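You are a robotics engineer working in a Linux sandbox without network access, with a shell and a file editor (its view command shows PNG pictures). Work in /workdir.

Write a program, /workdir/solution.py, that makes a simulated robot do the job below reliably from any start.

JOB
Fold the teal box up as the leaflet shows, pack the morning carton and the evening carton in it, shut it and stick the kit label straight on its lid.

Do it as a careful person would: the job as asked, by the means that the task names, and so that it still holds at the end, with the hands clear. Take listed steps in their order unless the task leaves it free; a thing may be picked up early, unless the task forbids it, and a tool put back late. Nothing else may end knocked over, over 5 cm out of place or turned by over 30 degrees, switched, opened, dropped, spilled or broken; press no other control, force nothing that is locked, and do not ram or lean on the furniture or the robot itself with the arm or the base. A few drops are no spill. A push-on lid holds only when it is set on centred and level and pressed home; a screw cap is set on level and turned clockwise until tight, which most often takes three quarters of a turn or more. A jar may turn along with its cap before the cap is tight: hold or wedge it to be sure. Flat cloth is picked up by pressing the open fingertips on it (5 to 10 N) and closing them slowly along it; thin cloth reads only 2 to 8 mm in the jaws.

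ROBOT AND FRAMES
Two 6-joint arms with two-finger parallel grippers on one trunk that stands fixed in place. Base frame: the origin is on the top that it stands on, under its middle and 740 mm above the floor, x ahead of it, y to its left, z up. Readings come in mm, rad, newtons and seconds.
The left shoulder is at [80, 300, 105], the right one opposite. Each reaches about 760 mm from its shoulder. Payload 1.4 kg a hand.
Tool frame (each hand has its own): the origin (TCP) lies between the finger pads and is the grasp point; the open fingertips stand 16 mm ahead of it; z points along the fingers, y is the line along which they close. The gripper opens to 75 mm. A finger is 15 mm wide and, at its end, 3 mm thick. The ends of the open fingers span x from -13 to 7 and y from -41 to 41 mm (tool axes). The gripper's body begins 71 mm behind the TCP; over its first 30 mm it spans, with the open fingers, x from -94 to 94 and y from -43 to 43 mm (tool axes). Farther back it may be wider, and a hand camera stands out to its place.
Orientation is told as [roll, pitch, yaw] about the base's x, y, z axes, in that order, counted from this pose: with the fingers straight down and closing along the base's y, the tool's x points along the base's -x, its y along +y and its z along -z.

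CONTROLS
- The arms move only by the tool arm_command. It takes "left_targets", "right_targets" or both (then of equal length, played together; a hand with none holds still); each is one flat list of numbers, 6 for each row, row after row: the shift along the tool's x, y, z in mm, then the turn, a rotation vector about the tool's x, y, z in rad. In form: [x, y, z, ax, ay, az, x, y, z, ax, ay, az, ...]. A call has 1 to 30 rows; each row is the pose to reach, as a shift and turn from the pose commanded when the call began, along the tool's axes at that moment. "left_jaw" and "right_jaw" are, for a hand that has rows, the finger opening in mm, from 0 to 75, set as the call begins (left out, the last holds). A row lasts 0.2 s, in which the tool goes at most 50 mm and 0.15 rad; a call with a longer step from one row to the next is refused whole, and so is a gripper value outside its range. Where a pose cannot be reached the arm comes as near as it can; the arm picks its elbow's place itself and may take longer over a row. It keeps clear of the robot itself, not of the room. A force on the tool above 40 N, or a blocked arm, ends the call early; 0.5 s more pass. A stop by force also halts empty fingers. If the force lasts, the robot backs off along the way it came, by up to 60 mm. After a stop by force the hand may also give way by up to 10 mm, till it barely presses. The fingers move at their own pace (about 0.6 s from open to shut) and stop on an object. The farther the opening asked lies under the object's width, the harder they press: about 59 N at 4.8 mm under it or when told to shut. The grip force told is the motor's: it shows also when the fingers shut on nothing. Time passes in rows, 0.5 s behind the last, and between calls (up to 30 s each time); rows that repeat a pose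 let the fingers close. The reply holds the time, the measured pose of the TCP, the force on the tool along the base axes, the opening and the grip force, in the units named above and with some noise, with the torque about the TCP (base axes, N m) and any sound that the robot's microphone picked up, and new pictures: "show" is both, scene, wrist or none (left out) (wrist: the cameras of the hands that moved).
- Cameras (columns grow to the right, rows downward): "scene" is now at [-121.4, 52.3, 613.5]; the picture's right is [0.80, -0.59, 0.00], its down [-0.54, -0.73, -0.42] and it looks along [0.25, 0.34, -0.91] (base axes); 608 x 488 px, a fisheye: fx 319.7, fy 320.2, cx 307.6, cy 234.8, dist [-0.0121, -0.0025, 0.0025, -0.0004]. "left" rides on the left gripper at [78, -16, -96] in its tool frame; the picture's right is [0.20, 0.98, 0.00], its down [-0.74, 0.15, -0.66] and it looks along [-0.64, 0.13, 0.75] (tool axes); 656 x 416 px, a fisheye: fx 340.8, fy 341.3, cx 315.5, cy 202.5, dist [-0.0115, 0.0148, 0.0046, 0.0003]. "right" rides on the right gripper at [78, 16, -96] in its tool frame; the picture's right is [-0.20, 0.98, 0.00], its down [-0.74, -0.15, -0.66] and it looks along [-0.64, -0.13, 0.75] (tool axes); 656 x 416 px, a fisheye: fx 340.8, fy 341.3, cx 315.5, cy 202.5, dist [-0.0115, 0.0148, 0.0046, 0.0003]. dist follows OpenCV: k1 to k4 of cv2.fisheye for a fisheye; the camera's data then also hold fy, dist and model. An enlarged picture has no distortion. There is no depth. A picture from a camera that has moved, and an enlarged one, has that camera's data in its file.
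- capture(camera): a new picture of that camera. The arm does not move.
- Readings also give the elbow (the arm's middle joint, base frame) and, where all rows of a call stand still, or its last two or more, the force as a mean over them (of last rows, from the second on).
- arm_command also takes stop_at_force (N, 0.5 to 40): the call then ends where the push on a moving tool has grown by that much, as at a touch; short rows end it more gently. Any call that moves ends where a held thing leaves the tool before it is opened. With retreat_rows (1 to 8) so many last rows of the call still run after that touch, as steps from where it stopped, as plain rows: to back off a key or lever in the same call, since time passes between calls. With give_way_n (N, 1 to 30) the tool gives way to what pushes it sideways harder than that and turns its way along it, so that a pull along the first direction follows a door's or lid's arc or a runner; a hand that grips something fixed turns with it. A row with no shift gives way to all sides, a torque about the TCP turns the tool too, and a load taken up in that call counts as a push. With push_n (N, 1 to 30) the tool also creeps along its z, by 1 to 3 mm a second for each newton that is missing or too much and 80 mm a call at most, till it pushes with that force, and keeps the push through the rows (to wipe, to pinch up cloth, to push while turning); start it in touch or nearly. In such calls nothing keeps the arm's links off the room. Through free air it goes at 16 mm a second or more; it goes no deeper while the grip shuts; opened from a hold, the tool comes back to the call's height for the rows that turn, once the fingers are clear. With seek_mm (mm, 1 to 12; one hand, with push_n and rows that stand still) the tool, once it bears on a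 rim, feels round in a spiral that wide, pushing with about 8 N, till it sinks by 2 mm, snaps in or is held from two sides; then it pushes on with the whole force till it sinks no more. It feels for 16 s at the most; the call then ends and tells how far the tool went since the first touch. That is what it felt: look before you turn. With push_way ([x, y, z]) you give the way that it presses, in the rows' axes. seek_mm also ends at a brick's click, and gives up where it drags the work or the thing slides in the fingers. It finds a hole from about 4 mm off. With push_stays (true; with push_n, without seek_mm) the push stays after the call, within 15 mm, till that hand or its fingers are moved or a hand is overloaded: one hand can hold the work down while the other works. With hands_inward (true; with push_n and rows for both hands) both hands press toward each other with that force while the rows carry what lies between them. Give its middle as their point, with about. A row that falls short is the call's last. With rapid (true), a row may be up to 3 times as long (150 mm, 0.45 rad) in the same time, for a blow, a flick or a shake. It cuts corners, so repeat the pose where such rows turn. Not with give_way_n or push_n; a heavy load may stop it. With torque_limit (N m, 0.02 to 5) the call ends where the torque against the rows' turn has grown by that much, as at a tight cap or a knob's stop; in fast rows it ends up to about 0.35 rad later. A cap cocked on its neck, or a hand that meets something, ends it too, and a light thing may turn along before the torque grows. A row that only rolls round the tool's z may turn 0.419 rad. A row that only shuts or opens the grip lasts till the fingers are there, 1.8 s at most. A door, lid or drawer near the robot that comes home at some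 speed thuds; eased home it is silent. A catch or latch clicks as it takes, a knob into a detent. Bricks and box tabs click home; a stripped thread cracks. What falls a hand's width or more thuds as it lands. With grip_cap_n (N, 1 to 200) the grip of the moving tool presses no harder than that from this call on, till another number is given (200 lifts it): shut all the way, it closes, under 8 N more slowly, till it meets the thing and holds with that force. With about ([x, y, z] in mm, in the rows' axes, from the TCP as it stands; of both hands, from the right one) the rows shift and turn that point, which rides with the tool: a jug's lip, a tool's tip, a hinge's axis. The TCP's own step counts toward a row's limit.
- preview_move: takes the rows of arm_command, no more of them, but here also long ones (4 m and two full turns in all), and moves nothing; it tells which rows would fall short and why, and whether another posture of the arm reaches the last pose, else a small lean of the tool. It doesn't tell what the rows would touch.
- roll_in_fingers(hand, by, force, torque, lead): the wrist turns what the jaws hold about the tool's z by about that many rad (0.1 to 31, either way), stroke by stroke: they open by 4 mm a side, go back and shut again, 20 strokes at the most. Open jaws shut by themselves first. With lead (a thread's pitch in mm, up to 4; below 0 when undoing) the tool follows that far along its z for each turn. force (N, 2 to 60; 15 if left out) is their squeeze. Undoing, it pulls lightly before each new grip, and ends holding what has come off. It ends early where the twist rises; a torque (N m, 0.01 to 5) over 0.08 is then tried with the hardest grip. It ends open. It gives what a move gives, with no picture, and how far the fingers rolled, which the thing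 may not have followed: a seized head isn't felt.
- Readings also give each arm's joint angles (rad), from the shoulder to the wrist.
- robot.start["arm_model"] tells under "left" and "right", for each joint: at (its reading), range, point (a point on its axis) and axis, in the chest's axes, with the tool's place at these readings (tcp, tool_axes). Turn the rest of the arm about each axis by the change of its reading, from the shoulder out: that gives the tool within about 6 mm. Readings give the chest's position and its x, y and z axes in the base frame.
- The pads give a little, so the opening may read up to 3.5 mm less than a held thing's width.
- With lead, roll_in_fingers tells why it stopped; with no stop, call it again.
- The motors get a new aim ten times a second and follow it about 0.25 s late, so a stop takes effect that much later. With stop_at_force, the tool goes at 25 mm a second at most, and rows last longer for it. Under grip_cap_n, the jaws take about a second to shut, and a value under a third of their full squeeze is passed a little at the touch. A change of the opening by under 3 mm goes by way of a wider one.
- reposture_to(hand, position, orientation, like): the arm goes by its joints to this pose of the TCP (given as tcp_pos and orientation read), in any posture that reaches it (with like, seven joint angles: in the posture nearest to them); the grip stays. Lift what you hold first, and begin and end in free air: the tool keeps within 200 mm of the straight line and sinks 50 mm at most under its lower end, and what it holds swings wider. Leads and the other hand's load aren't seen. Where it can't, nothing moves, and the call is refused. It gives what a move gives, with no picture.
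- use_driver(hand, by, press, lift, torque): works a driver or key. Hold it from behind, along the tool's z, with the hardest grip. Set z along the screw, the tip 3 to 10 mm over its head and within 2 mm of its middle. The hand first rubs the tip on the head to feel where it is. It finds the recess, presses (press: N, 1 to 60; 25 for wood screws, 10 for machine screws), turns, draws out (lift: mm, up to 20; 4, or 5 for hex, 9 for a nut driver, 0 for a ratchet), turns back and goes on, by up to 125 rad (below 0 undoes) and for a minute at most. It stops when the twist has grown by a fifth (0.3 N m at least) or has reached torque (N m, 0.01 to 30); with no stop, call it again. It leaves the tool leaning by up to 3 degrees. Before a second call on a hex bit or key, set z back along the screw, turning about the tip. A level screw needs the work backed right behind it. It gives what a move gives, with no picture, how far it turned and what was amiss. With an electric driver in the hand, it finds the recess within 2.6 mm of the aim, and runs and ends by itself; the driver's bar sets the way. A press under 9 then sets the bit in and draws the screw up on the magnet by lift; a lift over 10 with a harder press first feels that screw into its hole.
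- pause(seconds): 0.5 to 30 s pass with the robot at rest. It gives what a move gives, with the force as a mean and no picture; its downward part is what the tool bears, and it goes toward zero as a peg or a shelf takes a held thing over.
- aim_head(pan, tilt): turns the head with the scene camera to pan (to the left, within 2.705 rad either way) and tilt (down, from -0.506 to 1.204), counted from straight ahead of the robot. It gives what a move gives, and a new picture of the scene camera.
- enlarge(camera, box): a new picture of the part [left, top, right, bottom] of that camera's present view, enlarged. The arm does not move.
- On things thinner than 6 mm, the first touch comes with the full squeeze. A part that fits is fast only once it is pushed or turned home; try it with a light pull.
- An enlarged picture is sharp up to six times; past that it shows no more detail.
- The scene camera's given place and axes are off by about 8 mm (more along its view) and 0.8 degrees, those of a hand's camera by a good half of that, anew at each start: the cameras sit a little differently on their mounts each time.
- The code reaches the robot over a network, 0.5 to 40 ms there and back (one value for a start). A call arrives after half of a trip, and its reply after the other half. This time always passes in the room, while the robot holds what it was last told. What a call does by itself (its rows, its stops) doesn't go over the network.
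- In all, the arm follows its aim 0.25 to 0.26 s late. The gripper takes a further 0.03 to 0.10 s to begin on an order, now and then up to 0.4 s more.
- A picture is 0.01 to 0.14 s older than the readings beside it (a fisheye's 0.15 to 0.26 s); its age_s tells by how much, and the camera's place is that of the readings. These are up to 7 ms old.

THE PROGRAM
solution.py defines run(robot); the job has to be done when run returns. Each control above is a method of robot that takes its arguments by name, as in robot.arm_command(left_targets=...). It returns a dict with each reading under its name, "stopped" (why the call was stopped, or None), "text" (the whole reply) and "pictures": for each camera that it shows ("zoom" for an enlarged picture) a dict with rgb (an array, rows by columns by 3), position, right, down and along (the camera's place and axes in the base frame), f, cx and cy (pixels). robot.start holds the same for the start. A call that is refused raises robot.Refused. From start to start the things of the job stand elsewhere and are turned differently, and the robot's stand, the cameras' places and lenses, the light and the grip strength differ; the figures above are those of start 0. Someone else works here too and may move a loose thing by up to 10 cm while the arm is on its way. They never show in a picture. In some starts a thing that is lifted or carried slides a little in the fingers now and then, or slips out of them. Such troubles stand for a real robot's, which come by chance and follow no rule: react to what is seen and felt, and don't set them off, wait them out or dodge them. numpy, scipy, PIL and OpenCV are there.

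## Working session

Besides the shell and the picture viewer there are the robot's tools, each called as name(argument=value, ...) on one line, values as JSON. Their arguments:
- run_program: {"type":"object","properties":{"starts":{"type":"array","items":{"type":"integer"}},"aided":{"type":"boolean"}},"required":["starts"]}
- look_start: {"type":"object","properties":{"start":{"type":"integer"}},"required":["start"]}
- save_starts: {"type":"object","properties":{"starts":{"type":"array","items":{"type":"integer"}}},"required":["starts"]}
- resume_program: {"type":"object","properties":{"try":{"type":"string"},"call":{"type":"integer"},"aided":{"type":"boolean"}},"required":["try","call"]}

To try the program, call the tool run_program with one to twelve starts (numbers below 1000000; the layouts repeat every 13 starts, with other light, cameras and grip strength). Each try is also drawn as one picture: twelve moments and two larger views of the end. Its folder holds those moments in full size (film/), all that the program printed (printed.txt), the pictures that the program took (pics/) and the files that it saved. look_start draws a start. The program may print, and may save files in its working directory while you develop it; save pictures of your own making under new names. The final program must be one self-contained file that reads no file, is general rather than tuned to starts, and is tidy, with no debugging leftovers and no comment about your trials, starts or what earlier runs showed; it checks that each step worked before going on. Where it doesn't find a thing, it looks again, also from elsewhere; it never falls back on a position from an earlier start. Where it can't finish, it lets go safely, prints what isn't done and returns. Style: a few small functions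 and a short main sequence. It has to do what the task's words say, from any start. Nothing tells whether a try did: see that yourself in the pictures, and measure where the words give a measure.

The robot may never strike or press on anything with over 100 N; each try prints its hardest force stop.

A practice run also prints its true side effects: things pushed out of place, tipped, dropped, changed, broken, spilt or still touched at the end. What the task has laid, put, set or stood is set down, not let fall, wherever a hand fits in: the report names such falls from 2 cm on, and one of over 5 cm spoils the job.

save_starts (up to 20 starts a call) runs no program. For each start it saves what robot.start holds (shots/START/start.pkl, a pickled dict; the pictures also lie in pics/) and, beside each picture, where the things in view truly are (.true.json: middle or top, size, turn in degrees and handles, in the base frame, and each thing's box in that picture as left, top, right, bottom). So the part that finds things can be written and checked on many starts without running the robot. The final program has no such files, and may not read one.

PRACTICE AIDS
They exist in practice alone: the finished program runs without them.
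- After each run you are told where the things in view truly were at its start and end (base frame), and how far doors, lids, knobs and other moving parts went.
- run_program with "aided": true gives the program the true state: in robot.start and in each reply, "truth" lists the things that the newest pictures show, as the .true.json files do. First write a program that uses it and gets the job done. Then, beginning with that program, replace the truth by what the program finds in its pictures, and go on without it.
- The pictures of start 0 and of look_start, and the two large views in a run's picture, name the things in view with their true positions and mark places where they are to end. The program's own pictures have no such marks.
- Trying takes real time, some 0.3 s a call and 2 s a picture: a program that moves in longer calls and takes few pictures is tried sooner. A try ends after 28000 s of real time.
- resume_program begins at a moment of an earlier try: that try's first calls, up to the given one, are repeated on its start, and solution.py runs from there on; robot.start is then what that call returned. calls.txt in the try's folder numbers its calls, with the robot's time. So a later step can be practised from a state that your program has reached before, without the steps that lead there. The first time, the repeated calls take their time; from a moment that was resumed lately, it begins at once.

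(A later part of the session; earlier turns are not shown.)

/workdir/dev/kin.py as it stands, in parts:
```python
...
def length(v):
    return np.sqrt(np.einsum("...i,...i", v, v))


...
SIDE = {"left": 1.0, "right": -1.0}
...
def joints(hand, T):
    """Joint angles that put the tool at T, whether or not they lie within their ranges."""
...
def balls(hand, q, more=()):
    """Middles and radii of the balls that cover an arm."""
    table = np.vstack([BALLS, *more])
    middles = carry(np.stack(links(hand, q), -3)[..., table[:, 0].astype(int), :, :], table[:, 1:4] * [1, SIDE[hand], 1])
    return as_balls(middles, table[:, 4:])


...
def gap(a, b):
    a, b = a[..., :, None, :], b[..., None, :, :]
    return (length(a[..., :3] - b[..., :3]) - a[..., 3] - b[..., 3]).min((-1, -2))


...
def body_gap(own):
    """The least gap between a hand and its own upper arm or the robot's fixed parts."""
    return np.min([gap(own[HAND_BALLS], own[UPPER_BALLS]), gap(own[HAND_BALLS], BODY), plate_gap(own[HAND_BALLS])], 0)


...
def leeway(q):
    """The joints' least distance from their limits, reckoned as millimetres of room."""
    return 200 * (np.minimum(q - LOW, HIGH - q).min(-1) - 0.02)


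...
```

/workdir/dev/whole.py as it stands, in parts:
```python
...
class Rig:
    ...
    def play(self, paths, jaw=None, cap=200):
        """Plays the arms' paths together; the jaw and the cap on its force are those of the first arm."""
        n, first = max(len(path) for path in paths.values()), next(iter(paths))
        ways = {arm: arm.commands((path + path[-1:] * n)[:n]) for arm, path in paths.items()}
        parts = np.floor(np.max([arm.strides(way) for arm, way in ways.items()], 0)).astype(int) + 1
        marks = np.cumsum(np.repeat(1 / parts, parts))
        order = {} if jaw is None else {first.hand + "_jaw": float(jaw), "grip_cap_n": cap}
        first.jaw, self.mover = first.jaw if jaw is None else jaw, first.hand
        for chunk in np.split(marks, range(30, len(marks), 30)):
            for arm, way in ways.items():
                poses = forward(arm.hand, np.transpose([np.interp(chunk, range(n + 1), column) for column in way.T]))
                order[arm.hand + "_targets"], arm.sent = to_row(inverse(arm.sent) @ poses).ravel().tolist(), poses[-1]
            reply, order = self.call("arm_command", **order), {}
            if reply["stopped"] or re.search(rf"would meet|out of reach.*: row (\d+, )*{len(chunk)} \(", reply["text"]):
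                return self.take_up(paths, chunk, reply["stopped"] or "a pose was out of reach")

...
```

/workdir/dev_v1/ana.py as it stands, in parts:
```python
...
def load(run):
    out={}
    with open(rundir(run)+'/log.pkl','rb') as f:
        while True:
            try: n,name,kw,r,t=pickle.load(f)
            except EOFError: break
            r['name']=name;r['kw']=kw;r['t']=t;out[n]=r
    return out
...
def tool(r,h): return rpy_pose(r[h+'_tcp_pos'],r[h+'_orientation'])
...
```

View /workdir/pics/m.png

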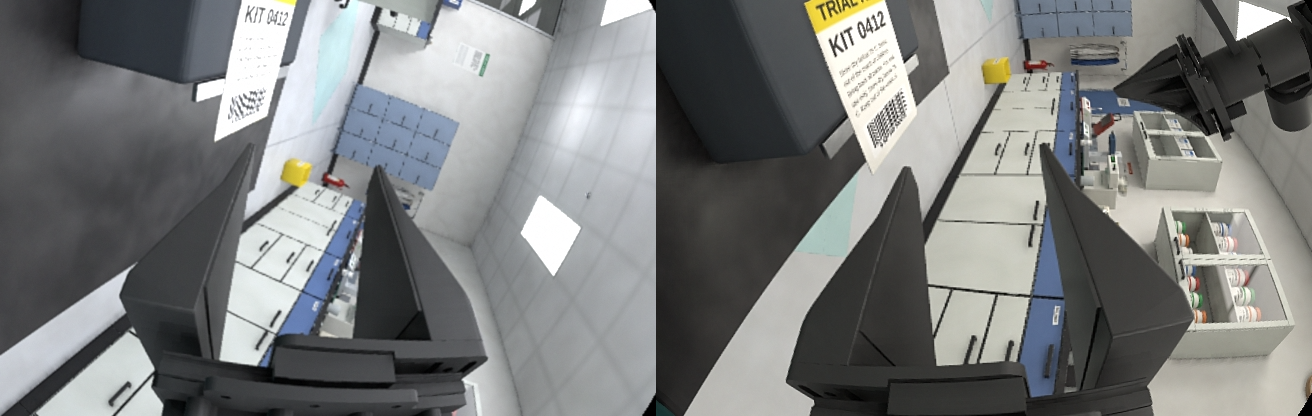

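```bash
cd /workdir/dev; cat ana.py | head -40; grep -n "" /workdir/runs/075_start0/out.txt | sed -n '95,150p' | cut -c1-190
```

```text
import sys,glob,pickle,json,numpy as np,cv2
sys.path.insert(0,'/workdir/dev')
from PIL import Image
from kin import *
from rig0 import project
from mont import mont
def rundir(run):
    a=str(run).split("_"); return sorted(glob.glob(f"/workdir/runs/{int(a[0]):03d}_"+(f"start{a[1]}" if len(a)>1 else "*")))[0]
def load(run):
    out={}
    with open(rundir(run)+'/log.pkl','rb') as f:
        while True:
            try: n,name,kw,r,t=pickle.load(f)
            except EOFError: break
            r['name']=name;r['kw']=kw;r['t']=t;out[n]=r
    return out
def pic(run,n,cam=None):
    f=sorted(glob.glob(f'{rundir(run)}/pics/{n:03d}_{cam or "*"}.png'))[0]
    p=json.load(open(f[:-3]+'json'));p={k:(np.array(v) if isinstance(v,list) else v) for k,v in p.items()};p['rgb']=np.array(Image.open(f).convert('RGB'));return p
def tool(r,h): return rpy_pose(r[h+'_tcp_pos'],r[h+'_orientation'])
def ortho(p,T,xr,yr,s=3,grid=10):
    xs=np.arange(xr[0],xr[1],1/s);ys=np.arange(yr[1],yr[0],-1/s)
    X,Y=np.meshgrid(xs,ys);uv=project(p,carry(T,np.stack([X,Y,0*X],-1))).astype(np.float32)
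    im=cv2.remap(p['rgb'],uv[...,0],uv[...,1],cv2.INTER_CUBIC)
    if grid:
        o=im.copy()
        for x in range(int(np.ceil(xr[0]/grid))*grid,xr[1],grid):
            u=int((x-xr[0])*s);cv2.line(o,(u,0),(u,len(ys)),(255,0,0) if x%(5*grid)==0 else (255,255,0),1)
        for y in range(int(np.ceil(yr[0]/grid))*grid,yr[1],grid):
            v=int((yr[1]-y)*s);cv2.line(o,(0,v),(len(xs),v),(255,0,0) if y%(5*grid)==0 else (255,255,0),1)
        im=cv2.addWeighted(im,.75,o,.25,0)
        for x in range(int(np.ceil(xr[0]/grid/5))*grid*5,xr[1],grid*5): cv2.putText(im,str(x),(int((x-xr[0])*s)+2,12),0,.4,(255,0,255))
        for y in range(int(np.ceil(yr[0]/grid/5))*grid*5,yr[1],grid*5): cv2.putText(im,str(y),(2,int((yr[1]-y)*s)-2),0,.4,(255,0,255))
    return im

def lp(r,cam=None):
    c=cam or list(r['pictures'])[0]; p=dict(r['pictures'][c]); p['rgb']=cv2.imdecode(p['png'],1); return p
def truebox(r):
    t=[x for x in r['truth'] if x['name']=='teal box'][0]
    return shift(*t['centre'][:2],0)@turn('z',np.radians(t['yaw']))
95:[245] follow 43.0 [-0.4  1.4  1.9] l:(115.4 34.6 32.5) e(0.1 -1.2 -2.4) F(0.3 -1.4 1.6) w0.1  box[267,137,2]-92/0 F91 lBE38 rBE87 rFE85
96:[246] follow 101.0 [-1.2 -3.7 -2.4] l:(88.6 26.1 42.6) e(2.3 1.8 1.0) F(-4.0 2.5 -3.4) w0.1  box[267,137,2]-92/0 B80 F90 rBE87 rFE85
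97:[247] follow 158.0 [-1.1 -2.  -0.8] l:(57.8 43.2 39.3) e(2.9 4.4 1.5) F(-3.6 4.7 -5.8) w0.1  box[267,137,2]-92/0 B66 F90 lBE150 rBE87 rFE85
98:[251] located q0.98 B(265.9 135.1 -91.8) err(-0.2 -0.3 0.3) B65/66 lBE86/87 
99:=== call 252 t=546 real=911 fold_side_left
100:[252] >> raise_side left 7  
101:[252] better left 15 [276.4 134.9 -85.7]  
102:[253] slid [276.4 134.9 -85.7] r:(60.5 -50.0 38.4) e(-2.1 1.3 3.5) F(-0.1 -0.1 -7.8) w2.5  box[279,135,2]-86/0 B66 F90 lBE87 rBE87 rFE85
103:[254] located q0.97 B(277.7 133.0 -85.5) err(-0.1 -0.4 0.6) B66/66 
104:[258] down l:(191.5 -21.8 32.1) e(5.6 4.2 -4.9) F(-1.2 -0.6 1.1) w0.1 r:(61.4 -59.3 36.2) e(3.9 2.5 3.0) F(-1.2 1.8 -6.7) w2.5  box[282,133,2]-86/0 F71 lBE87 lI8 lO15 lT9 rBE87 rFE85
105:[260] up l:(88.2 -25.3 105.7) e(0.0 0.7 0.2) F(-0.7 -0.3 0.2) w0.1  box[283,133,2]-86/0 F90 lI6 lO86 lT6 rBE87 rFE85
106:[263] located q0.98 B(281.6 131.0 -85.9) err(-0.1 -0.6 0.1) B67/67 lO47/46 
107:=== call 264 t=577 real=965 fold_side_left
108:[264] >> close_first_side left -1  
109:[264] better left 14 [301.4 127.6 -88.4]  
110:[265] slid [301.4 127.6 -88.4] r:(55.5 -56.2 38.4) e(-0.2 -2.1 3.5) F(0.0 0.2 -7.1) w2.5  box[296,133,2]-88/0 B68 F91 lBE87 rBE87 rFE84
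111:[266] located q0.97 B(295.5 131.4 -87.9) err(-0.5 0.3 0.2) B68/68 
112:[270] located q0.92 B(301.2 131.7 -86.1) err(0.1 -0.0 0.0) B68/68 F58/58 
113:[275] gripped l:(60.7 -50.7 31.2) e(-1.3 0.3 -0.7) F(0.4 -0.4 -5.9) w2.5  box[302,135,2]-86/0 B69 F90 lBE87 lO45 rBE87 rFE84
114:[276] located q0.97 B(301.0 132.9 -85.7) err(-0.1 -0.2 0.4) B68/69 
115:[278] located q0.97 B(300.8 132.9 -85.7) err(-0.1 -0.3 0.4) B68/69 
116:[280] landed 2.0 r:(66.4 29.4 56.8) e(-0.7 -1.0 2.1) F(-0.7 0.5 -3.9) w0.0  box[302,135,2]-86/0 B68 F88 lBE87 lO45 rFE84
117:[281] wedged r:(66.7 5.2 46.5) e(-0.4 0.5 4.2) F(2.7 -1.6 -7.5) w0.0  box[302,135,2]-86/0 B92 F88 lO45 rBE87 rFE83
118:[282] located q0.91 B(301.6 133.7 -86.0) err(-0.8 0.5 0.1) B92/92 
119:[284] located q0.96 B(301.4 133.6 -85.9) err(-0.7 0.3 0.2) B78/92 
120:[286] landed 2.0 r:(65.4 17.7 52.2) e(-1.8 -0.8 2.0) F(-0.2 0.3 -4.4) w0.0  box[302,135,2]-86/0 B79 F88 lBE87 lO45 rFE83
121:[287] wedged r:(66.1 5.1 46.7) e(-1.1 0.4 4.4) F(-0.2 -0.0 -9.0) w0.0  box[302,135,2]-86/0 B91 F88 lBE87 lO45 rBE87 rFE80
122:[288] located q0.90 B(301.7 133.7 -86.0) err(-0.8 0.6 0.1) B91/91 
123:TROUBLE the back wall does not stand upright ['close_first_side', 'prop_walls']
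124:[288] then l:(54.2 -52.1 33.1) e(-1.8 1.1 -0.7) F(0.5 -0.3 -5.4) w2.5 r:(66.2 4.9 46.7) e(-1.1 0.4 4.4) F(-0.2 -0.0 -9.0) w0.0  box[302,135,2]-86/0 B91 F88 lBE87 lO45 rBE87 rFE80
125:[294] located q0.92 B(306.7 132.8 -86.6) err(0.0 -0.4 0.5) B75/76 F58/58 lO45/45 lT1/1 lI-1/1 lFE89/90 lBE86/87 rFE91/80 rBE88/87 
126:[294] >> close_first_side left -3  
127:[294] better left 10 [ 264.1   81.6 -112.5]  
128:[295] located q0.91 B(306.8 132.7 -86.6) err(0.2 -0.4 0.5) B75/76 F58/58 
129:[300] gripped r:(56.2 -51.8 36.3) e(-5.8 -0.8 4.3) F(1.3 -0.2 -7.0) w2.8  box[306,142,2]-86/0 B74 F90 lBE87 rBE87 rFE80
130:[301] located q0.95 B(305.5 140.3 -85.7) err(-0.4 0.3 0.4) B74/74 
131:[302] slid [ 264.1   81.6 -112.5] r:(61.9 -50.1 38.3) e(-2.5 1.0 3.5) F(0.1 -0.2 -8.2) w2.8  box[265,80,2]-113/0 B74 F90 lBE87 rBE87 rFE80
132:[303] located q0.96 B(264.2 78.6 -112.7) err(-0.6 -0.2 0.4) B74/74 
133:[307] located q0.90 B(267.3 77.0 -111.6) err(-0.2 0.2 0.5) B73/74 F58/58 
134:[312] gripped l:(59.3 -53.6 37.0) e(-2.7 -2.6 5.0) F(-0.0 0.5 -10.9) w2.6  box[265,79,2]-112/0 B73 F91 lBE87 lO44 rBE87 rFE80
135:[313] located q0.98 B(263.8 76.5 -111.5) err(0.5 -0.1 0.6) B73/73 
136:[315] located q0.98 B(263.5 76.6 -111.5) err(0.6 -0.4 0.6) B72/73 
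137:[317] landed 2.0 r:(67.6 17.8 52.0) e(0.5 -3.8 0.3) F(-2.2 1.3 -5.0) w0.0  box[265,78,2]-112/0 B76 F88 lBE87 lO44 rFE80
138:[318] wedged r:(67.3 5.7 45.5) e(0.1 1.0 3.2) F(-2.7 0.7 -9.6) w0.0  box[265,78,2]-112/0 B89 F88 lBE87 lO44 rBE87 rFE86
139:[319] located q0.91 B(264.2 77.0 -111.7) err(-1.0 -0.4 0.4) B89/89 
140:[323] located q0.92 B(263.7 77.0 -111.5) err(-0.9 -0.8 0.6) B88/89 
141:[329] rolled l:(67.4 -7.9 46.2) e(0.2 0.1 -1.1) F(-1.1 -0.3 0.8) w46.1  box[265,78,2]-112/0 F88 lI9 lT97 rBE87 rFE86
142:[333] stroked l:(85.3 -5.5 5.3) e(0.3 -4.5 -4.3) F(0.2 0.0 -0.7) w9.4  box[264,77,2]-112/0 B89 lI98 lT82 rBE87 rFE84 <332:heard: click> <332:stopped in row 14 (left hand): the held thing
143:[338] pressed l:(62.0 -3.8 67.9) e(-3.4 -0.7 7.9) F(0.8 0.4 -13.5) w0.0  box[264,77,2]-112/0 lI85 lT94 rBE87 rFE84
144:[343] clamped l:(83.4 13.6 24.8) e(-1.6 1.6 -1.2) F(0.4 -2.9 -4.5) w8.8  box[264,78,2]-112/0 lI86 lT94 rBE87 rFE84
145:[347] located q0.94 B(263.0 75.8 -111.5) err(0.1 -0.0 0.6) B88/89 lO100/90 
146:=== call 348 t=786 real=1340 fold_side_left
147:=== call 349 t=787 real=1342 fold_side_right
148:[349] >> raise_side right -1  
149:[349] better right 12 [266.4 144.8 -65.2]  
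150:[350] slid [266.4 144.8 -65.2] l:(88.2 9.1 24.2) e(1.8 -3.1 -1.8) F(-0.3 4.5 -11.7) w8.8  box[261,146,2]-66/1 B89 F85 lI86 lT94 rBE85 rFE84 <350:heard: thud>
```

```bash
cd /workdir/dev; for s in 0 1 2 3 4 5 6 7 9 10 11 12; do echo "-- $s"; grep -E "TROUBLE" /workdir/runs/075_start$s/out.txt | cut -c9-150 | sed -e 's/stopped in row//' -e 's/the force on the tool/F/' | uniq -c | head -9; done
```

```text
-- 0
      1 the back wall does not stand upright ['close_first_side', 'prop_walls']
      4 not to be seen: morning ['pack', 'approach', 'search']
-- 1
      1  3 (left hand): F passed its limit at 40 N (the readings are from after the stop); the commanded pose is now
-- 2
      1  5 (right hand): F passed its limit at 40 N (the readings are from after the stop); the commanded pose is no
      1 a pose was out of reach ['raise_side', 'take_hold', 'grip_front', 'move']
      1 the left hand is blocked ['close_first_side', 'seat_tab', 'move']
      1 the back wall does not stand upright ['close_first_side', 'prop_walls']
      1  6 (left hand): the arm was blocked; the commanded pose is now the measured one ['close_first_side', 'seat_tab', 'land', 'move']
      1 the box does not look as it should []
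-- 3
      1 the left hand is blocked ['lay_out', 'push_blank', 'move']
      1 the box does not stay on its back ['bend_front', 'tip_over']
      1 the right hand is blocked ['raise_side', 'move']
      1 the right hand is blocked ['close_first_side', 'seat_tab', 'leave', 'move']
      1 the right hand is blocked ['fold_wing', 'fold_flap', 'follow', 'move']
      1 the left hand is stuck ['shut_lid', 'draw_lid', 'follow']
-- 4
      1 the box does not look as it should ['lay_out', 'push_blank', 'locate']
      1 the box does not look as it should ['bend_front', 'tip_over', 'locate']
      4 the box does not look as it should []
-- 5
      1 the box does not stay on its back ['bend_front', 'tip_over']
      4 the hand's camera does not find the label ['take_label', 'approach']
-- 6
      1 a pose was out of reach ['lay_out', 'push_blank', 'travel']
      1 the finger slips off the card's edge ['lift_lid']
      1 the box does not stay on its back ['bend_front', 'tip_over']
      1 the left hand is blocked ['pack', 'move']
      2 not to be seen: morning ['pack', 'approach', 'search']
-- 7
      1 a pose was out of reach ['move_box', 'slide', 'move']
      3 the tuck flap has not gone in ['shut_lid']
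-- 9
      1  7 (right hand): F passed its limit at 40 N (the readings are from after the stop); the commanded pose is no
      1 the box does not stay on its back ['bend_front', 'tip_over']
      1  5 (left hand): F passed its limit at 50 N (the readings are from after the stop); the commanded pose is now
      3 a pose was out of reach ['move_box', 'slide', 'take_hold', 'grip_front', 'move']
-- 10
      1 the right hand is blocked ['fold_ears', 'fold_back_ear', 'fold_ear', 'fold_flap', 'follow', 'move']
      1 the tuck flap has not gone in ['shut_lid']
      1 the right hand's grasp missed ['fold_tuck', 'pinch']
      1 the right hand is blocked ['fold_tuck', 'move']
      1 the tuck flap has not gone in ['shut_lid']
-- 11
      1 the finger slips off the card's edge ['lift_lid']
      2 the box does not stay on its back ['bend_front', 'tip_over']
      1 the back wall does not stand upright ['close_first_side', 'prop_walls']
      2 the left hand's grasp missed ['pack', 'pinch']
-- 12
      1 a pose was out of reach ['fold_tuck', 'take_hold', 'grip_side', 'move']
      1 a pose was out of reach ['move_box', 'slide', 'take_hold', 'grip_side', 'move']
      1 a pose was out of reach ['move_box', 'slide', 'move']
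      1 a pose was out of reach ['fold_tuck', 'take_hold', 'grip_side', 'move']
```

```bash
cd /workdir/dev; grep -B4 -A2 -m2 "TROUBLE" /workdir/runs/075_start2/out.txt | cut -c1-230; echo; grep -B3 -A2 -m2 "TROUBLE" /workdir/runs/075_start9/out.txt | cut -c1-230
```

```text
[155] >> bend_back left 11  
[160] follow 32.0 [-6.9  4.8  4.5] l:(97.1 173.9 55.3) e(4.4 -5.2 -8.8) F(0.2 -1.6 0.6) w0.0  box[222,-190,2]-81/0 B29 lW3 lid6
[161] follow 54.0 [-7.5 -7.3  3.6] l:(98.3 148.6 96.2) e(12.6 3.1 -12.8) F(-1.4 -1.8 1.2) w0.0  box[222,-190,2]-81/0 B43 lW4 lid9
[162] follow 76.0 [-0.2 -8.8 -2.7] l:(96.1 98.6 134.0) e(17.8 10.6 -1.8) F(-2.7 -2.2 -0.5) w0.0  box[222,-190,2]-82/0 B66 lW4 lid9
TROUBLE stopped in row 5 (right hand): the force on the tool passed its limit at 40 N (the readings are from after the stop); the commanded pose is now the measured one ['bend_back', 'sweep_back', 'follow', 'move']
[163] then l:(98.8 63.9 141.4) e(0.0 0.0 0.0) F(-0.0 0.0 0.0) w0.0 r:(30.1 -29.3 5.5) e(0.0 0.0 0.0) F(0.0 0.0 0.0) w0.2  box[211,-193,2]-76/0 B74 lW3 lid6 <163:the right forearm leant on something, up to 4 N> <163:stopped in row 
[170] located q0.98 B(214.4 -197.5 -82.1) err(-0.0 0.5 -0.4) B22/24 B1 F-0/0 
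--
[290] located q0.98 B(259.1 -186.8 -90.3) err(0.8 -0.2 -0.6) B69/70 
[291] slid [ 193.1 -113.3 -132.9] l:(59.2 -35.8 44.1) e(-6.0 12.8 9.2) F(0.2 -1.0 -8.6) w2.7  box[207,-118,2]-130/0 B70 F88 lBE87 lFE84
[292] located q0.99 B(207.1 -121.5 -132.1) err(0.9 0.6 -0.4) B70/70 
[296] located q0.91 B(208.3 -122.8 -132.9) err(0.1 0.3 -0.3) B70/70 F57/56 
TROUBLE a pose was out of reach ['raise_side', 'take_hold', 'grip_front', 'move']
[300] then l:(455.5 -254.1 210.2) e(0.0 0.0 0.0) F(-0.0 0.0 0.0) w49.8 r:(57.9 -50.0 35.1) e(0.0 0.0 0.0) F(0.0 0.0 0.0) w3.0  box[207,-118,2]-131/1 B70 F93 lBE86 lFE81 rBE86 <300:right hand out of reach, approached as far as the 
[304] located q0.89 B(214.0 -126.9 -130.6) err(0.2 0.2 0.1) B70/70 F55/55 lO0/0 lT0/0 lI1/0 lFE81/81 lBE86/86 rFE92/79 rBE86/86 

gauge (0.1 0.6 0.3)
=== call 100 t=114 real=354 fold_walls
[100] goal [ 212.6 -136.9  -91.7] 15 now -368  
TROUBLE stopped in row 7 (right hand): the force on the tool passed its limit at 40 N (the readings are from after the stop); the commanded pose is now the measured one ['lay_out', 'push_blank', 'move']
[102] then l:(-537.9 -11.9 208.5) e(0.0 0.0 0.0) F(-0.0 0.0 0.0) w75.0 r:(185.8 67.6 6.6) e(0.0 0.0 0.0) F(0.0 0.0 0.0) w0.0  box[137,-119,2]70/0  <102:stopped in row 7 (right hand): the force on the tool passed its limit at 40 N 
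[105] located q0.98 B(137.7 -117.6 70.3) err(-0.0 0.1 0.0) B0 B-0/-0 F0/0 
--
[180] >> bend_front left 13  
[182] tipped l:(34.5 147.2 17.3) e(-0.7 0.8 5.1) F(-0.3 0.0 -1.3) w0.1  box[201,-142,12]-89/11 B19
[185] located q0.98 B(200.3 -140.5 -89.1) err(0.1 -0.6 -0.4) B31/32 B-0 
TROUBLE the box does not stay on its back ['bend_front', 'tip_over']
[185] then l:(521.8 139.1 210.1) e(-0.3 -0.0 1.4) F(0.1 0.2 -0.6) w0.1 r:(244.6 125.0 208.0) e(-0.7 -2.2 -0.7) F(-0.0 0.0 0.1) w0.1  box[200,-142,2]-89/0 B32
[186] located q0.98 B(200.3 -140.5 -89.1) err(0.2 -0.6 -0.4) B31/32 B-0 F-1/0 
```

```bash
cd /workdir/dev; python3 - <<'E'
from ana import *
for run,ns in (('75_2',[157,162,163]),('75_9',[100,101,102]),('75_1',[])):
    L=load(run)
    if not ns: ns=[n for n in L if 'limit' in (L[n].get('stopped') or '')]; ns=[ns[0]-1]+ns
    for n in ns:
        r=L[n]
        if 'left_force' not in r: continue
        print(run,n,r['name'],r['clock'],*[f"{h[0]}:{np.round(r[h+'_tcp_pos'])} F{r[h+'_force']} q{np.round(joints(h,tool(r,h)),2)}" for h in SIDE], r['text'][:300] if r['stopped'] else '')
E
grep -B6 -m1 "TROUBLE" /workdir/runs/075_start1/out.txt | cut -c1-200; sed -n 1,229p kin.py | grep -n -A22 "^def leeway"
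```

```text
75_2 157 arm_command 290.5 l:[317. 385. 216.] F[2.9, 0.0, 1.8] q[-0.32 -0.26  1.72  1.16  1.59  0.06] r:[ 201. -226.   20.] F[0.4, -0.5, 13.8] q[ 0.28 -0.49  2.61  0.91  1.13 -1.42] 
75_2 162 arm_command 302.6 l:[308. -64. 139.] F[6.1, -1.7, 4.1] q[ 1.    0.31  1.46  0.83  1.58 -0.28] r:[ 201. -226.   20.] F[0.4, -0.1, 14.6] q[ 0.28 -0.49  2.61  0.91  1.13 -1.42] 
75_2 163 arm_command 304.4 l:[276. -65. 146.] F[0.6, 0.4, 0.4] q[ 1.14  0.23  1.55  0.8   1.78 -0.17] r:[ 198. -226.   22.] F[-1.0, -1.7, 3.8] q[ 0.28 -0.5   2.6   0.94  1.12 -1.41] clock: 304.4
left_tcp_pos: [275.5, -64.8, 146.1]
left_orientation: [0.307, -0.517, -1.327]
left_force: [0.6, 0.4, 0.4]
left_wrist_torque: [0.08, -0.03, 0.05]
left_gripper_width: 0.0
left_gripper_force: 46.6
left_joint angles: [1.136, 0.234, 0.0, 1.55, 0.798, 1.78, -0.169]
left_elbow: [94.0, 225.1, 3
75_9 100 pause 113.5 l:[328. 384. 222.] F[1.7, 0.1, 1.7] q[-0.3  -0.27  1.73  1.1   1.57 -0.02] r:[ 324. -385.  219.] F[2.0, -0.8, 1.6] q[-0.31 -0.28  1.75  1.1   1.56 -0.06] 
75_9 101 arm_command 129.2 l:[328. 384. 222.] F[2.6, -0.5, 1.5] q[-0.3  -0.27  1.73  1.1   1.57 -0.02] r:[138.  71.  57.] F[1.4, 0.7, 2.2] q[ 1.35 -0.01  2.24  0.34  1.28 -1.5 ] 
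75_9 102 arm_command 130.9 l:[328. 384. 221.] F[0.0, -0.1, 1.6] q[-0.3  -0.27  1.73  1.1   1.57 -0.02] r:[138.  75.  24.] F[0.4, -0.2, 0.8] q[ 1.35  0.07  2.32  0.16  1.28 -1.5 ] clock: 130.9
left_tcp_pos: [328.1, 383.9, 221.4]
left_orientation: [0.014, -0.583, 0.276]
left_force: [0.0, -0.1, 1.6]
left_wrist_torque: [0.02, -0.05, -0.02]
left_gripper_width: 75.0
left_gripper_force: 0.0
left_joint angles: [-0.298, -0.274, 0.0, 1.733, 1.1, 1.573, -0.019]
left_elbow: [11.3, 285.5
75_1 248 arm_command 558.0 l:[220.  47.  78.] F[1.1, 0.9, 2.0] q[ 0.58 -0.19  2.45  0.4   1.01  1.2 ] r:[ 185. -256.   98.] F[-0.6, 2.5, -2.2] q[-0.15 -0.84  2.47  1.36  0.95 -1.78] 
75_1 249 arm_command 559.1 l:[222.  46.  65.] F[0.2, -0.3, -0.3] q[ 0.58 -0.16  2.49  0.32  1.    1.2 ] r:[ 185. -256.   98.] F[-0.2, 0.4, -0.5] q[-0.14 -0.84  2.47  1.36  0.95 -1.78] clock: 559.1
left_tcp_pos: [221.6, 46.3, 65.0]
left_orientation: [-0.693, 0.276, 0.377]
left_force: [0.2, -0.3, -0.3]
left_wrist_torque: [-0.06, -0.04, 0.02]
left_gripper_width: 0.0
left_gripper_force: 0.1
left_joint angles: [0.578, -0.162, 0.0, 2.489, 0.319, 1.0, 1.203]
left_elbow: [41.8, 311.3, 36
[243] located q0.98 B(251.6 -173.2 -80.0) err(0.3 -0.3 0.1) B69/69 lBE86/85 
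=== call 244 t=541 real=971 fold_side_left
[244] >> raise_side left -51  
[244] better left -15 [ 255.2 -188.6  -88.9]  
[245] slid [ 255.2 -188.6  -88.9] r:(54.1 -52.5 38.0) e(-7.0 3.6 3.1) F(0.8 -0.4 -8.9) w2.6  box[252,-191,2]-89/0 B70 F90 lBE85 lFE87
[246] located q0.97 B(253.5 -187.7 -88.7) err(-0.2 -0.4 0.4) B70/70 
TROUBLE stopped in row 3 (left hand): the force on the tool passed its limit at 40 N (the readings are from after the stop); the commanded pose is now the measured one ['raise_side', 'move']
219:def leeway(q):
220-    """The joints' least distance from their limits, reckoned as millimetres of room."""
221-    return 200 * (np.minimum(q - LOW, HIGH - q).min(-1) - 0.02)
222-
223-
224-def rpy_pose(p, rpy):
225-    return frame(Rotation.from_euler("xyz", rpy).as_matrix() @ DOWN, p)
226-
227-
228-def pose_rpy(T):
229-    return Rotation.from_matrix(T[:3, :3] @ DOWN).as_euler("xyz")
```

```bash
cd /workdir/dev; python3 - <<'E'
from ana import *
np.set_printoptions(precision=0,suppress=True,linewidth=200)
for run,n,h in (('75_2',163,'right'),('75_9',102,'right'),('75_1',249,'left')):
    L=load(run);r=L[n]
    print([l for l in r['text'].split('\n') if not l.startswith(('left_','right_','clock','chest','head'))])
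    b=balls(h,joints(h,tool(r,h)))
    print(b.T); print(body_gap(b))
    if run=='75_2':
        o=balls('left',joints('left',tool(r,'left')));g=length(b[:,None,:3]-o[None,:,:3])-b[:,None,3]-o[None,:,3];print(g.min(),np.unravel_index(g.argmin(),g.shape))
    print([(t['name'],t.get('centre',t.get('top'))) for t in r.get('truth',[])])
E
grep -n -B1 -A22 "^BALLS" kin.py
```

```text
["left joints allow a turn about the tool's z of: [1.92, -2.269]", 'the right forearm leant on something, up to 4 N', 'stops so far: 1, the hardest at 40 N', 'stopped in row 5 (right hand): the force on the tool passed its limit at 40 N (the readings are from after the stop); the commanded pose is now the measured one']
[[ 197.  197.  262.  207.  198.  196.  165.  215.  174.  224.   41.   95.  149.  -42.  -12.   10.   33.   56.   79.]
 [-222. -260. -241. -257. -348. -238. -194. -187. -252. -245. -305. -290. -274. -330. -321. -314. -308. -301. -294.]
 [  55.  191.  198.  254.   81.  145.  121.  123.   92.   94.  356.  323.  290.  337.  281.  237.  193.  149.  105.]
 [  26.   37.   36.   44.   18.   38.   24.   24.   30.   30.   40.   40.   40.   55.   41.   41.   41.   41.   50.]]
24.913967115265024
78.93653116454942 (np.int64(2), np.int64(6))
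[('teal box', [211.0, -193.0, 2.0]), ('morning carton', [29.0, -480.0, 9.0]), ('teal box inside', [215.0, -192.0, 3.0]), ('evening carton', [181.0, -645.0, 9.0]), ('kit label', [186.0, 142.0, 75.0]), ('teal box left lid wing', [261.0, -79.0, 108.0]), ('teal box front wall', [133.0, -212.0, 2.0]), ('teal box back wall', [269.0, -179.0, 30.0]), ('teal box right outer wall', [240.0, -307.0, 2.0]), ('teal box right front ear', [160.0, -316.0, 2.0]), ('teal box tuck flap', [298.0, -171.0, 182.0]), ('teal box right back ear', [295.0, -283.0, 29.0]), ('teal box lid', [285.0, -175.0, 108.0]), ('teal box right wall top', [247.0, -339.0, 2.0]), ('teal box left back ear', [243.0, -74.0, 29.0]), ('teal box right lid wing', [309.0, -270.0, 108.0])]
["right joints allow a turn about the tool's z of: [3.665, -0.524]", 'stops so far: 1, the hardest at 40 N', 'stopped in row 7 (right hand): the force on the tool passed its limit at 40 N (the readings are from after the stop); the commanded pose is now the measured one']
[[ 126.  124.  136.  119.  230.  115.   71.   83.  134.  146.   88.   97.  107.   68.   67.   67.   66.   65.   64.]
 [  61.  -17.   38.  -38.   -8.   13.   20.   61.   13.   53. -177. -134.  -90. -263. -267. -270. -274. -277. -280.]
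 [  51.  168.  206.  229.   78.  127.   91.  118.   72.   99.  362.  314.  266.  368.  305.  255.  205.  155.  105.]
 [  26.   37.   36.   44.   18.   38.   24.   24.   30.   30.   40.   40.   40.   55.   41.   41.   41.   41.   50.]]
22.267751001682655
[('teal box', [137.0, -119.0, 2.0]), ('morning carton', [111.0, -463.0, 9.0]), ('teal box inside', [133.0, -118.0, 3.0]), ('evening carton', [230.0, -484.0, 9.0]), ('kit label', [239.0, 150.0, 75.0]), ('teal box right inner wall', [199.0, 53.0, 2.0]), ('teal box right wall top', [188.0, 23.0, 2.0]), ('teal box right back ear', [98.0, 9.0, 2.0]), ('teal box right outer wall', [177.0, -8.0, 2.0]), ('label feeder', [207.0, 176.0, 38.0]), ('teal box right lid wing', [19.0, 28.0, 2.0]), ('teal box right front ear', [248.0, -45.0, 2.0]), ('teal box back wall', [60.0, -91.0, 2.0]), ('teal box lid', [-14.0, -65.0, 2.0]), ('teal box front wall', [213.0, -146.0, 2.0]), ('teal box tuck flap', [-85.0, -39.0, 2.0])]
["left joints allow a turn about the tool's z of: [3.491, -0.698]", 'stops so far: 1, the hardest at 40 N', 'stopped in row 3 (left hand): the force on the tool passed its limit at 40 N (the readings are from after the stop); the commanded pose is now the measured one']
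[[237. 254. 304. 241. 151. 256. 299. 276. 240. 217. 115. 155. 194.  41.  50.  56.  63.  70.  77.]
 [ 71. 173. 141. 182.  79. 139. 107. 140.  84. 116. 264. 238. 213. 312. 307. 302. 298. 294. 289.]
 [ 81. 176. 208. 238. 176. 138. 114.  83. 132. 101. 365. 320. 275. 365. 302. 253. 204. 154. 105.]
 [ 26.  37.  36.  44.  18.  38.  24.  24.  30.  30.  40.  40.  40.  55.  41.  41.  41.  41.  50.]]
112.02483212550987
[('teal box', [244.0, -190.0, 28.0]), ('morning carton', [187.0, -470.0, 9.0]), ('teal box inside', [248.0, -190.0, 27.0]), ('evening carton', [65.0, -475.0, 9.0]), ('kit label', [228.0, 170.0, 75.0]), ('teal box right front ear', [214.0, -275.0, 87.0]), ('teal box left inner wall', [242.0, -7.0, 27.0]), ('teal box front wall', [190.0, -191.0, 81.0]), ('teal box left wall top', [242.0, -39.0, 27.0]), ('teal box right outer wall', [246.0, -308.0, 29.0]), ('teal box left outer wall', [242.0, -72.0, 27.0]), ('teal box right wall top', [247.0, -341.0, 30.0]), ('teal box right back ear', [297.0, -274.0, 39.0]), ('label feeder', [188.0, 167.0, 38.0]), ('teal box right inner wall', [248.0, -373.0, 30.0]), ('teal box left front ear', [211.0, -104.0, 86.0])]
114-# Balls that cover the hand, the forearm and the upper arm: link, middle and radius.
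115:BALLS = np.array([(4, -18, 0, -28, 26), (3, 0, 0, 0, 37), (2, 74, 0, 68, 36), (2, 12, 0, 16, 44), (4, 82, -15, -107, 18),
116-                  (4, -44, 0, -115, 38), *((4, x, y, -74, r) for x, r in ((-77, 24), (-11, 30)) for y in (-25, 25)),
117-                  *((1, x, 0, 60, 40) for x in (65, 130, 195)), (1, 0, 0, 0, 55),
118-                  *((0, 0, 0, z, 41) for z in (200, 150, 100, 50)), (0, 0, 0, 0, 50)], float)
119-HAND_BALLS, FOREARM_BALLS, UPPER_BALLS = np.s_[..., :10, :], np.s_[..., [2, 3, 10, 11, 12], :], np.s_[..., 14:19, :]
120-# The same for the arms' feet and for the head's mast: middle and radius.
121-BODY = np.array([*((60, y, z, r) for y in (300, -300) for z, r in ((70, 64), (0, 88))), (0, 0, 15, 55),
122-                 *((24 - 0.31 * z, 0, z, 28) for z in range(70, 400, 30))], float)
123-
124-
125-def links(hand, q):
126-    """Frames of shoulder, elbow, wrist, hand root and tool at the joint angles q."""
127-    s, q = SIDE[hand], np.moveaxis(q, -1, 0)
128-    shoulder = shift(60, 300 * s, 105) @ turn("z", -s * q[0]) @ shift(20) @ turn("y", q[1])
129-    elbow = shoulder @ shift(z=UPPER_ARM) @ turn("y", q[2] - np.pi / 2)
130-    wrist = elbow @ shift(245, 0, 60) @ turn("y", q[3])
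131-    root = wrist @ shift(WRIST) @ turn("z", s * (q[4] - np.pi / 2))
132-    tool = root @ turn("x", -s * q[5]) @ (shift(HAND, 0, -CRANK) @ turn("y", np.pi / 2))
133-    return shoulder, elbow, wrist, root, tool
134-
135-
136-def forward(hand, q):
137-    return links(hand, q)[-1]
```

```bash
cd /workdir/dev; sed -n 160,218p kin.py; cat > g_.py <<'E'
from ana import *
import re
np.set_printoptions(precision=2,suppress=True,linewidth=200)
for s in sys.argv[2:]:
    L=load(sys.argv[1]+'_'+s)
    for n,r in L.items():
        t=[l for l in r.get('text','').split('\n') if 'out of reach' in l or 'would meet' in l]
        if t:
            h='left' if t[0].startswith('left') else 'right'
            q=joints(h,tool(r,h));b=balls(h,q);o='left' if h=='right' else 'right'
            print(s,n,h,q,tool(r,h)[:3,3].round(),'body',round(body_gap(b)),'lee',round(leeway(q)),'other',round(gap(b,balls(o,joints(o,tool(r,o))))),re.sub(r'(\d+, )+','..',t[0])[50:260])
E
python3 g_.py 75 2 6 7 9 12
```

```text
    return 1e-3 * np.cross(axes, carry(tool, TIP)[..., None, :] - pivots)


def within_ranges(hand, q):
    """Brings joint angles within their ranges; the other joints make up for that at the fingertips as far as they can."""
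    tips = carry(forward(hand, q), TIP)
    for _ in range(4):
        q = np.clip(q, LOW + 0.03, HIGH - 0.03)
        free = levers(hand, q) * (np.minimum(q - LOW, HIGH - q) > 0.031)[..., None]
        miss = 1e-3 * (tips - carry(forward(hand, q), TIP))
        q = q + np.einsum("...ji,...j->...i", np.linalg.pinv(free, 0.1), miss).clip(-0.1, 0.1)
    return np.clip(q, LOW + 0.03, HIGH - 0.03)


def give(hand, q, push):
    """How far the soft joints give way when the fingertips exert a force, short of where the arm would count as blocked."""
    arms = levers(hand, q)
    angles = np.einsum("...ij,...j->...i", arms, push) / STIFFNESS
    return angles / np.maximum(length(np.einsum("...ij,...i->...j", arms, angles)) / 0.078, 1)[..., None]


def balls(hand, q, more=()):
    """Middles and radii of the balls that cover an arm."""
    table = np.vstack([BALLS, *more])
    middles = carry(np.stack(links(hand, q), -3)[..., table[:, 0].astype(int), :, :], table[:, 1:4] * [1, SIDE[hand], 1])
    return as_balls(middles, table[:, 4:])


def as_balls(points, radius=0):
    return np.concatenate([points, 0 * points[..., :1] + radius], -1)


def gap(a, b):
    a, b = a[..., :, None, :], b[..., None, :, :]
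    return (length(a[..., :3] - b[..., :3]) - a[..., 3] - b[..., 3]).min((-1, -2))


def block_gap(a, middle, half):
    beyond = np.abs(a[..., :3] - middle) - half
    return (length(np.maximum(beyond, 0)) + np.minimum(beyond.max(-1), 0) - a[..., 3]).min(-1)


def plate_gap(a):
    """The least gap between balls and the plates that the arms stand on."""
    return block_gap(np.where([0, 1, 0, 0], np.abs(a), a), (60, 300, 0), (42, 106, 73))


def body_gap(own):
    """The least gap between a hand and its own upper arm or the robot's fixed parts."""
    return np.min([gap(own[HAND_BALLS], own[UPPER_BALLS]), gap(own[HAND_BALLS], BODY), plate_gap(own[HAND_BALLS])], 0)


def post_gap(a, posts):
    """The least gap between balls and upright posts, which are given by x, y, radius, height and taper."""
    a = a[..., None, :]
    aside = length(a[..., :2] - posts[:, :2]) - posts[:, 2] + posts[:, 4] * a[..., 2]
    return (np.maximum(aside / np.hypot(1, posts[:, 4]), a[..., 2] - posts[:, 3]) - a[..., 3]).min((-1, -2), initial=999)


2 300 right [ 1.23 -0.82  2.66  0.7   1.68  0.34] [ 124. -130.   55.] body -1 lee 75 other 343 arm can: row 4 (row 4: the arm would meet the robot's body; short by 8.0 mm and 0.052 rad)
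6 92 right [1.08 0.1  2.2  0.75 1.02 1.6 ] [87. 13. 58.] body 46 lee 88 other 217 arm can: row 16 (row 16: the arm would meet the robot's body; short by 10.0 mm and 0.035 rad)
7 446 right [ 1.17 -0.75  2.74  0.72  2.33  1.01] [ 203. -187.   44.] body 4 lee 59 other 360 arm can: row 8 (row 8: the arm would meet the robot's body; short by 12.0 mm and 0.0 rad)
9 316 left [1.54 0.27 1.78 0.55 1.83 0.28] [ 104. -119.   74.] body 3 lee 58 other 85 rm can: row 3 (row 3: the arm would meet the robot's body; short by 6.0 mm and 0.0 rad)
9 323 left [1.54 0.27 1.79 0.55 1.83 0.27] [ 105. -119.   74.] body 3 lee 59 other 86 rm can: row 3 (row 3: the arm would meet the robot's body; short by 6.0 mm and 0.0 rad)
9 330 left [1.53 0.27 1.79 0.55 1.82 0.27] [ 106. -117.   71.] body 3 lee 60 other 87 rm can: row 3 (row 3: the arm would meet the robot's body; short by 6.0 mm and 0.0 rad)
12 473 right [ 1.18 -0.68  2.72  0.82  2.42  1.23] [ 205. -205.   41.] body 9 lee 62 other 357 arm can: row 3 (row 3: the arm would meet the robot's body; short by 8.0 mm and 0.035 rad)
12 482 right [ 1.18 -0.69  2.72  0.85  2.42  1.25] [ 203. -207.   42.] body 7 lee 62 other 358 arm can: row 2 (row 2: the arm would meet the robot's body; short by 6.0 mm and 0.017 rad)
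12 506 right [-1.12 -0.54  2.68  0.56  0.79 -1.08] [ 228. -439.   42.] body 14 lee 71 other 371 arm can: row 24 (row 24: the arm would meet the robot's body; short by 13.0 mm and 0.052 rad)
12 515 right [-1.16 -0.54  2.68  0.57  0.78 -1.12] [ 221. -445.   42.] body 19 lee 71 other 369 arm can: row 4 (row 4: the arm would meet the robot's body; short by 7.0 mm and 0.035 rad)
```

```bash
cd /workdir/dev; grep -B7 -A2 "TROUBLE the left hand is blocked" /workdir/runs/075_start2/out.txt | cut -c1-200; grep -h " rolled" /workdir/runs/075_start*/out.txt | awk '{print $3,$4,$5,$6,$7,$8,$9,$10,$11; }' | paste -d' ' - <(grep -h " rolled" /workdir/runs/075_start*/out.txt | sed -e 's/.*box\[[^ ]* //') | cut -c1-130; grep -h -A3 "TROUBLE the tuck flap" /workdir/runs/075_start{7,10}/out.txt | grep located | cut -c1-150
```

```text
[348] located q0.94 B(251.5 -194.9 -80.3) err(1.1 -0.8 0.4) B70/71 
[350] located q0.95 B(251.5 -195.0 -80.3) err(1.1 -0.7 0.4) B70/71 
[352] landed 2.0 r:(65.3 27.0 55.1) e(-1.8 -1.4 0.9) F(-0.2 0.4 -3.5) w0.0  box[254,-190,2]-79/0 B71 F89 lBE87 lFE84 lO44 rBE87 rFE79
[353] wedged r:(67.2 10.4 48.8) e(0.1 5.7 6.5) F(0.9 -0.5 -11.8) w0.0  box[254,-190,2]-79/0 B88 F89 lBE87 lFE85 lO44 rBE84 rFE76
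[354] located q0.93 B(251.6 -195.2 -80.3) err(1.4 -0.7 0.4) B88/88 
[358] located q0.91 B(252.3 -195.4 -80.5) err(1.6 -0.1 0.2) B88/88 
[364] rolled l:(66.8 -11.0 70.7) e(-0.4 -3.0 23.4) F(-4.0 2.0 -7.2) w46.6  box[254,-190,2]-79/0 lI10 lT70 rBE82 rFE74
TROUBLE the left hand is blocked ['close_first_side', 'seat_tab', 'move']
[365] then l:(64.5 -9.7 69.7) e(-2.2 -1.7 48.4) F(-2.6 2.7 -16.5) w46.6 r:(67.1 9.8 48.7) e(0.5 5.5 6.4) F(-0.7 0.0 -12.7) w0.0  box[254,-190,2]-79/0 F89 lI10 lT84 rBE82 rFE74
[370] located q0.89 B(251.8 -195.3 -80.8) err(1.4 -0.5 -0.1) B77/78 F57/57 lO50/76 lT89/77 lI88/6 lFE83/84 lBE86/87 rFE83/80 rBE84/83 
l:(67.4 -7.9 46.2) e(0.2 0.1 -1.1) F(-1.1 -0.3 0.8) F88 lI9 lT97 rBE87 rFE86
r:(65.3 -8.9 50.4) e(-1.9 -0.9 3.1) F(-1.2 0.3 -0.7) F85 lI86 lT94 rI10 rT94
l:(67.6 -12.7 51.3) e(0.4 -4.7 4.0) F(-2.4 1.1 -2.6) F89 lI9 lT94 rBE87 rFE84
r:(66.2 -9.1 49.8) e(-1.0 -1.1 2.5) F(-1.6 1.1 -1.8) F83 rFE92 rI13
r:(69.1 -10.0 47.8) e(1.9 -2.0 0.5) F(-1.7 0.5 -0.9) F89 lBE81 lFE85 rI10 rT96
l:(66.5 -9.1 51.8) e(-0.7 -1.1 4.6) F(-1.7 1.0 -2.3) F82 lFE98 lI15 lT87 rI100 rT81
l:(69.6 -9.2 49.2) e(2.4 -1.2 2.0) F(-2.7 1.7 -3.1) lI9 lT97 rBE84 rFE83
r:(65.5 -11.3 50.9) e(-1.7 -3.3 3.6) F(-1.6 0.8 -1.1) F84 rFE92 rI11
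r:(68.3 -9.0 49.7) e(1.1 -1.0 2.4) F(-2.3 0.6 -2.1) F89 lBE86 lFE83 rI9 rT95
l:(67.2 -10.2 48.0) e(-0.0 -2.2 0.7) F(-1.5 0.7 -0.9) lI11 lT93 rT93
l:(66.8 -11.0 70.7) e(-0.4 -3.0 23.4) F(-4.0 2.0 -7.2) lI10 lT70 rBE82 rFE74
l:(68.8 -5.6 49.7) e(1.6 2.4 2.4) F(-1.7 -0.2 -1.0) F89 lI-2 lT30 rBE84
r:(66.6 -10.4 49.7) e(-0.6 -2.4 2.4) F(-1.6 0.7 -0.9) F89 lBE83 lFE84 rI9 rT94
l:(67.1 -8.3 49.6) e(-0.1 -0.3 2.3) F(-1.8 0.9 -2.1) F83 lFE95 lI16 rI98 rT82
r:(67.4 -8.8 49.2) e(0.2 -0.8 1.9) F(-1.8 0.3 -1.0) F90 lBE84 lFE84 rI10 rT94
l:(67.2 -8.8 49.1) e(-0.0 -0.8 1.8) F(-1.8 0.9 -2.0) lFE92 lI11 lT92 rT92
l:(67.6 -9.5 50.6) e(0.4 -1.5 3.3) F(-2.2 0.8 -2.0) F90 lI10 lT95 rBE87 rFE83
r:(66.4 -7.6 47.9) e(-0.8 0.4 0.6) F(-1.2 0.0 -0.1) F85 lI86 lT94 rI11 rT95
r:(67.8 -9.5 50.6) e(0.6 -1.5 3.3) F(-3.0 0.8 -3.2) F89 lBE81 lFE81 rI9 rT95
l:(66.9 -10.0 48.5) e(-0.3 -2.0 1.2) F(-1.5 0.7 -0.9) F85 lI12 lT95 rI86 rT95
[485] located q0.77 B(237.3 -115.4 -99.1) err(-0.5 -1.1 0.4) B25/84 lid63/-4 tuck100/45 lW95/95 rW80/93 
[486] located q0.75 B(236.5 -118.2 -99.2) err(2.4 -1.3 0.3) B24/84 lid64/-4 tuck100/45 lW91/95 rW74/93 
[455] located q0.73 B(263.3 -148.1 -110.4) err(0.5 0.0 0.1) B20/83 lid60/-3 tuck53/46 lW88/95 rW78/92 
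```

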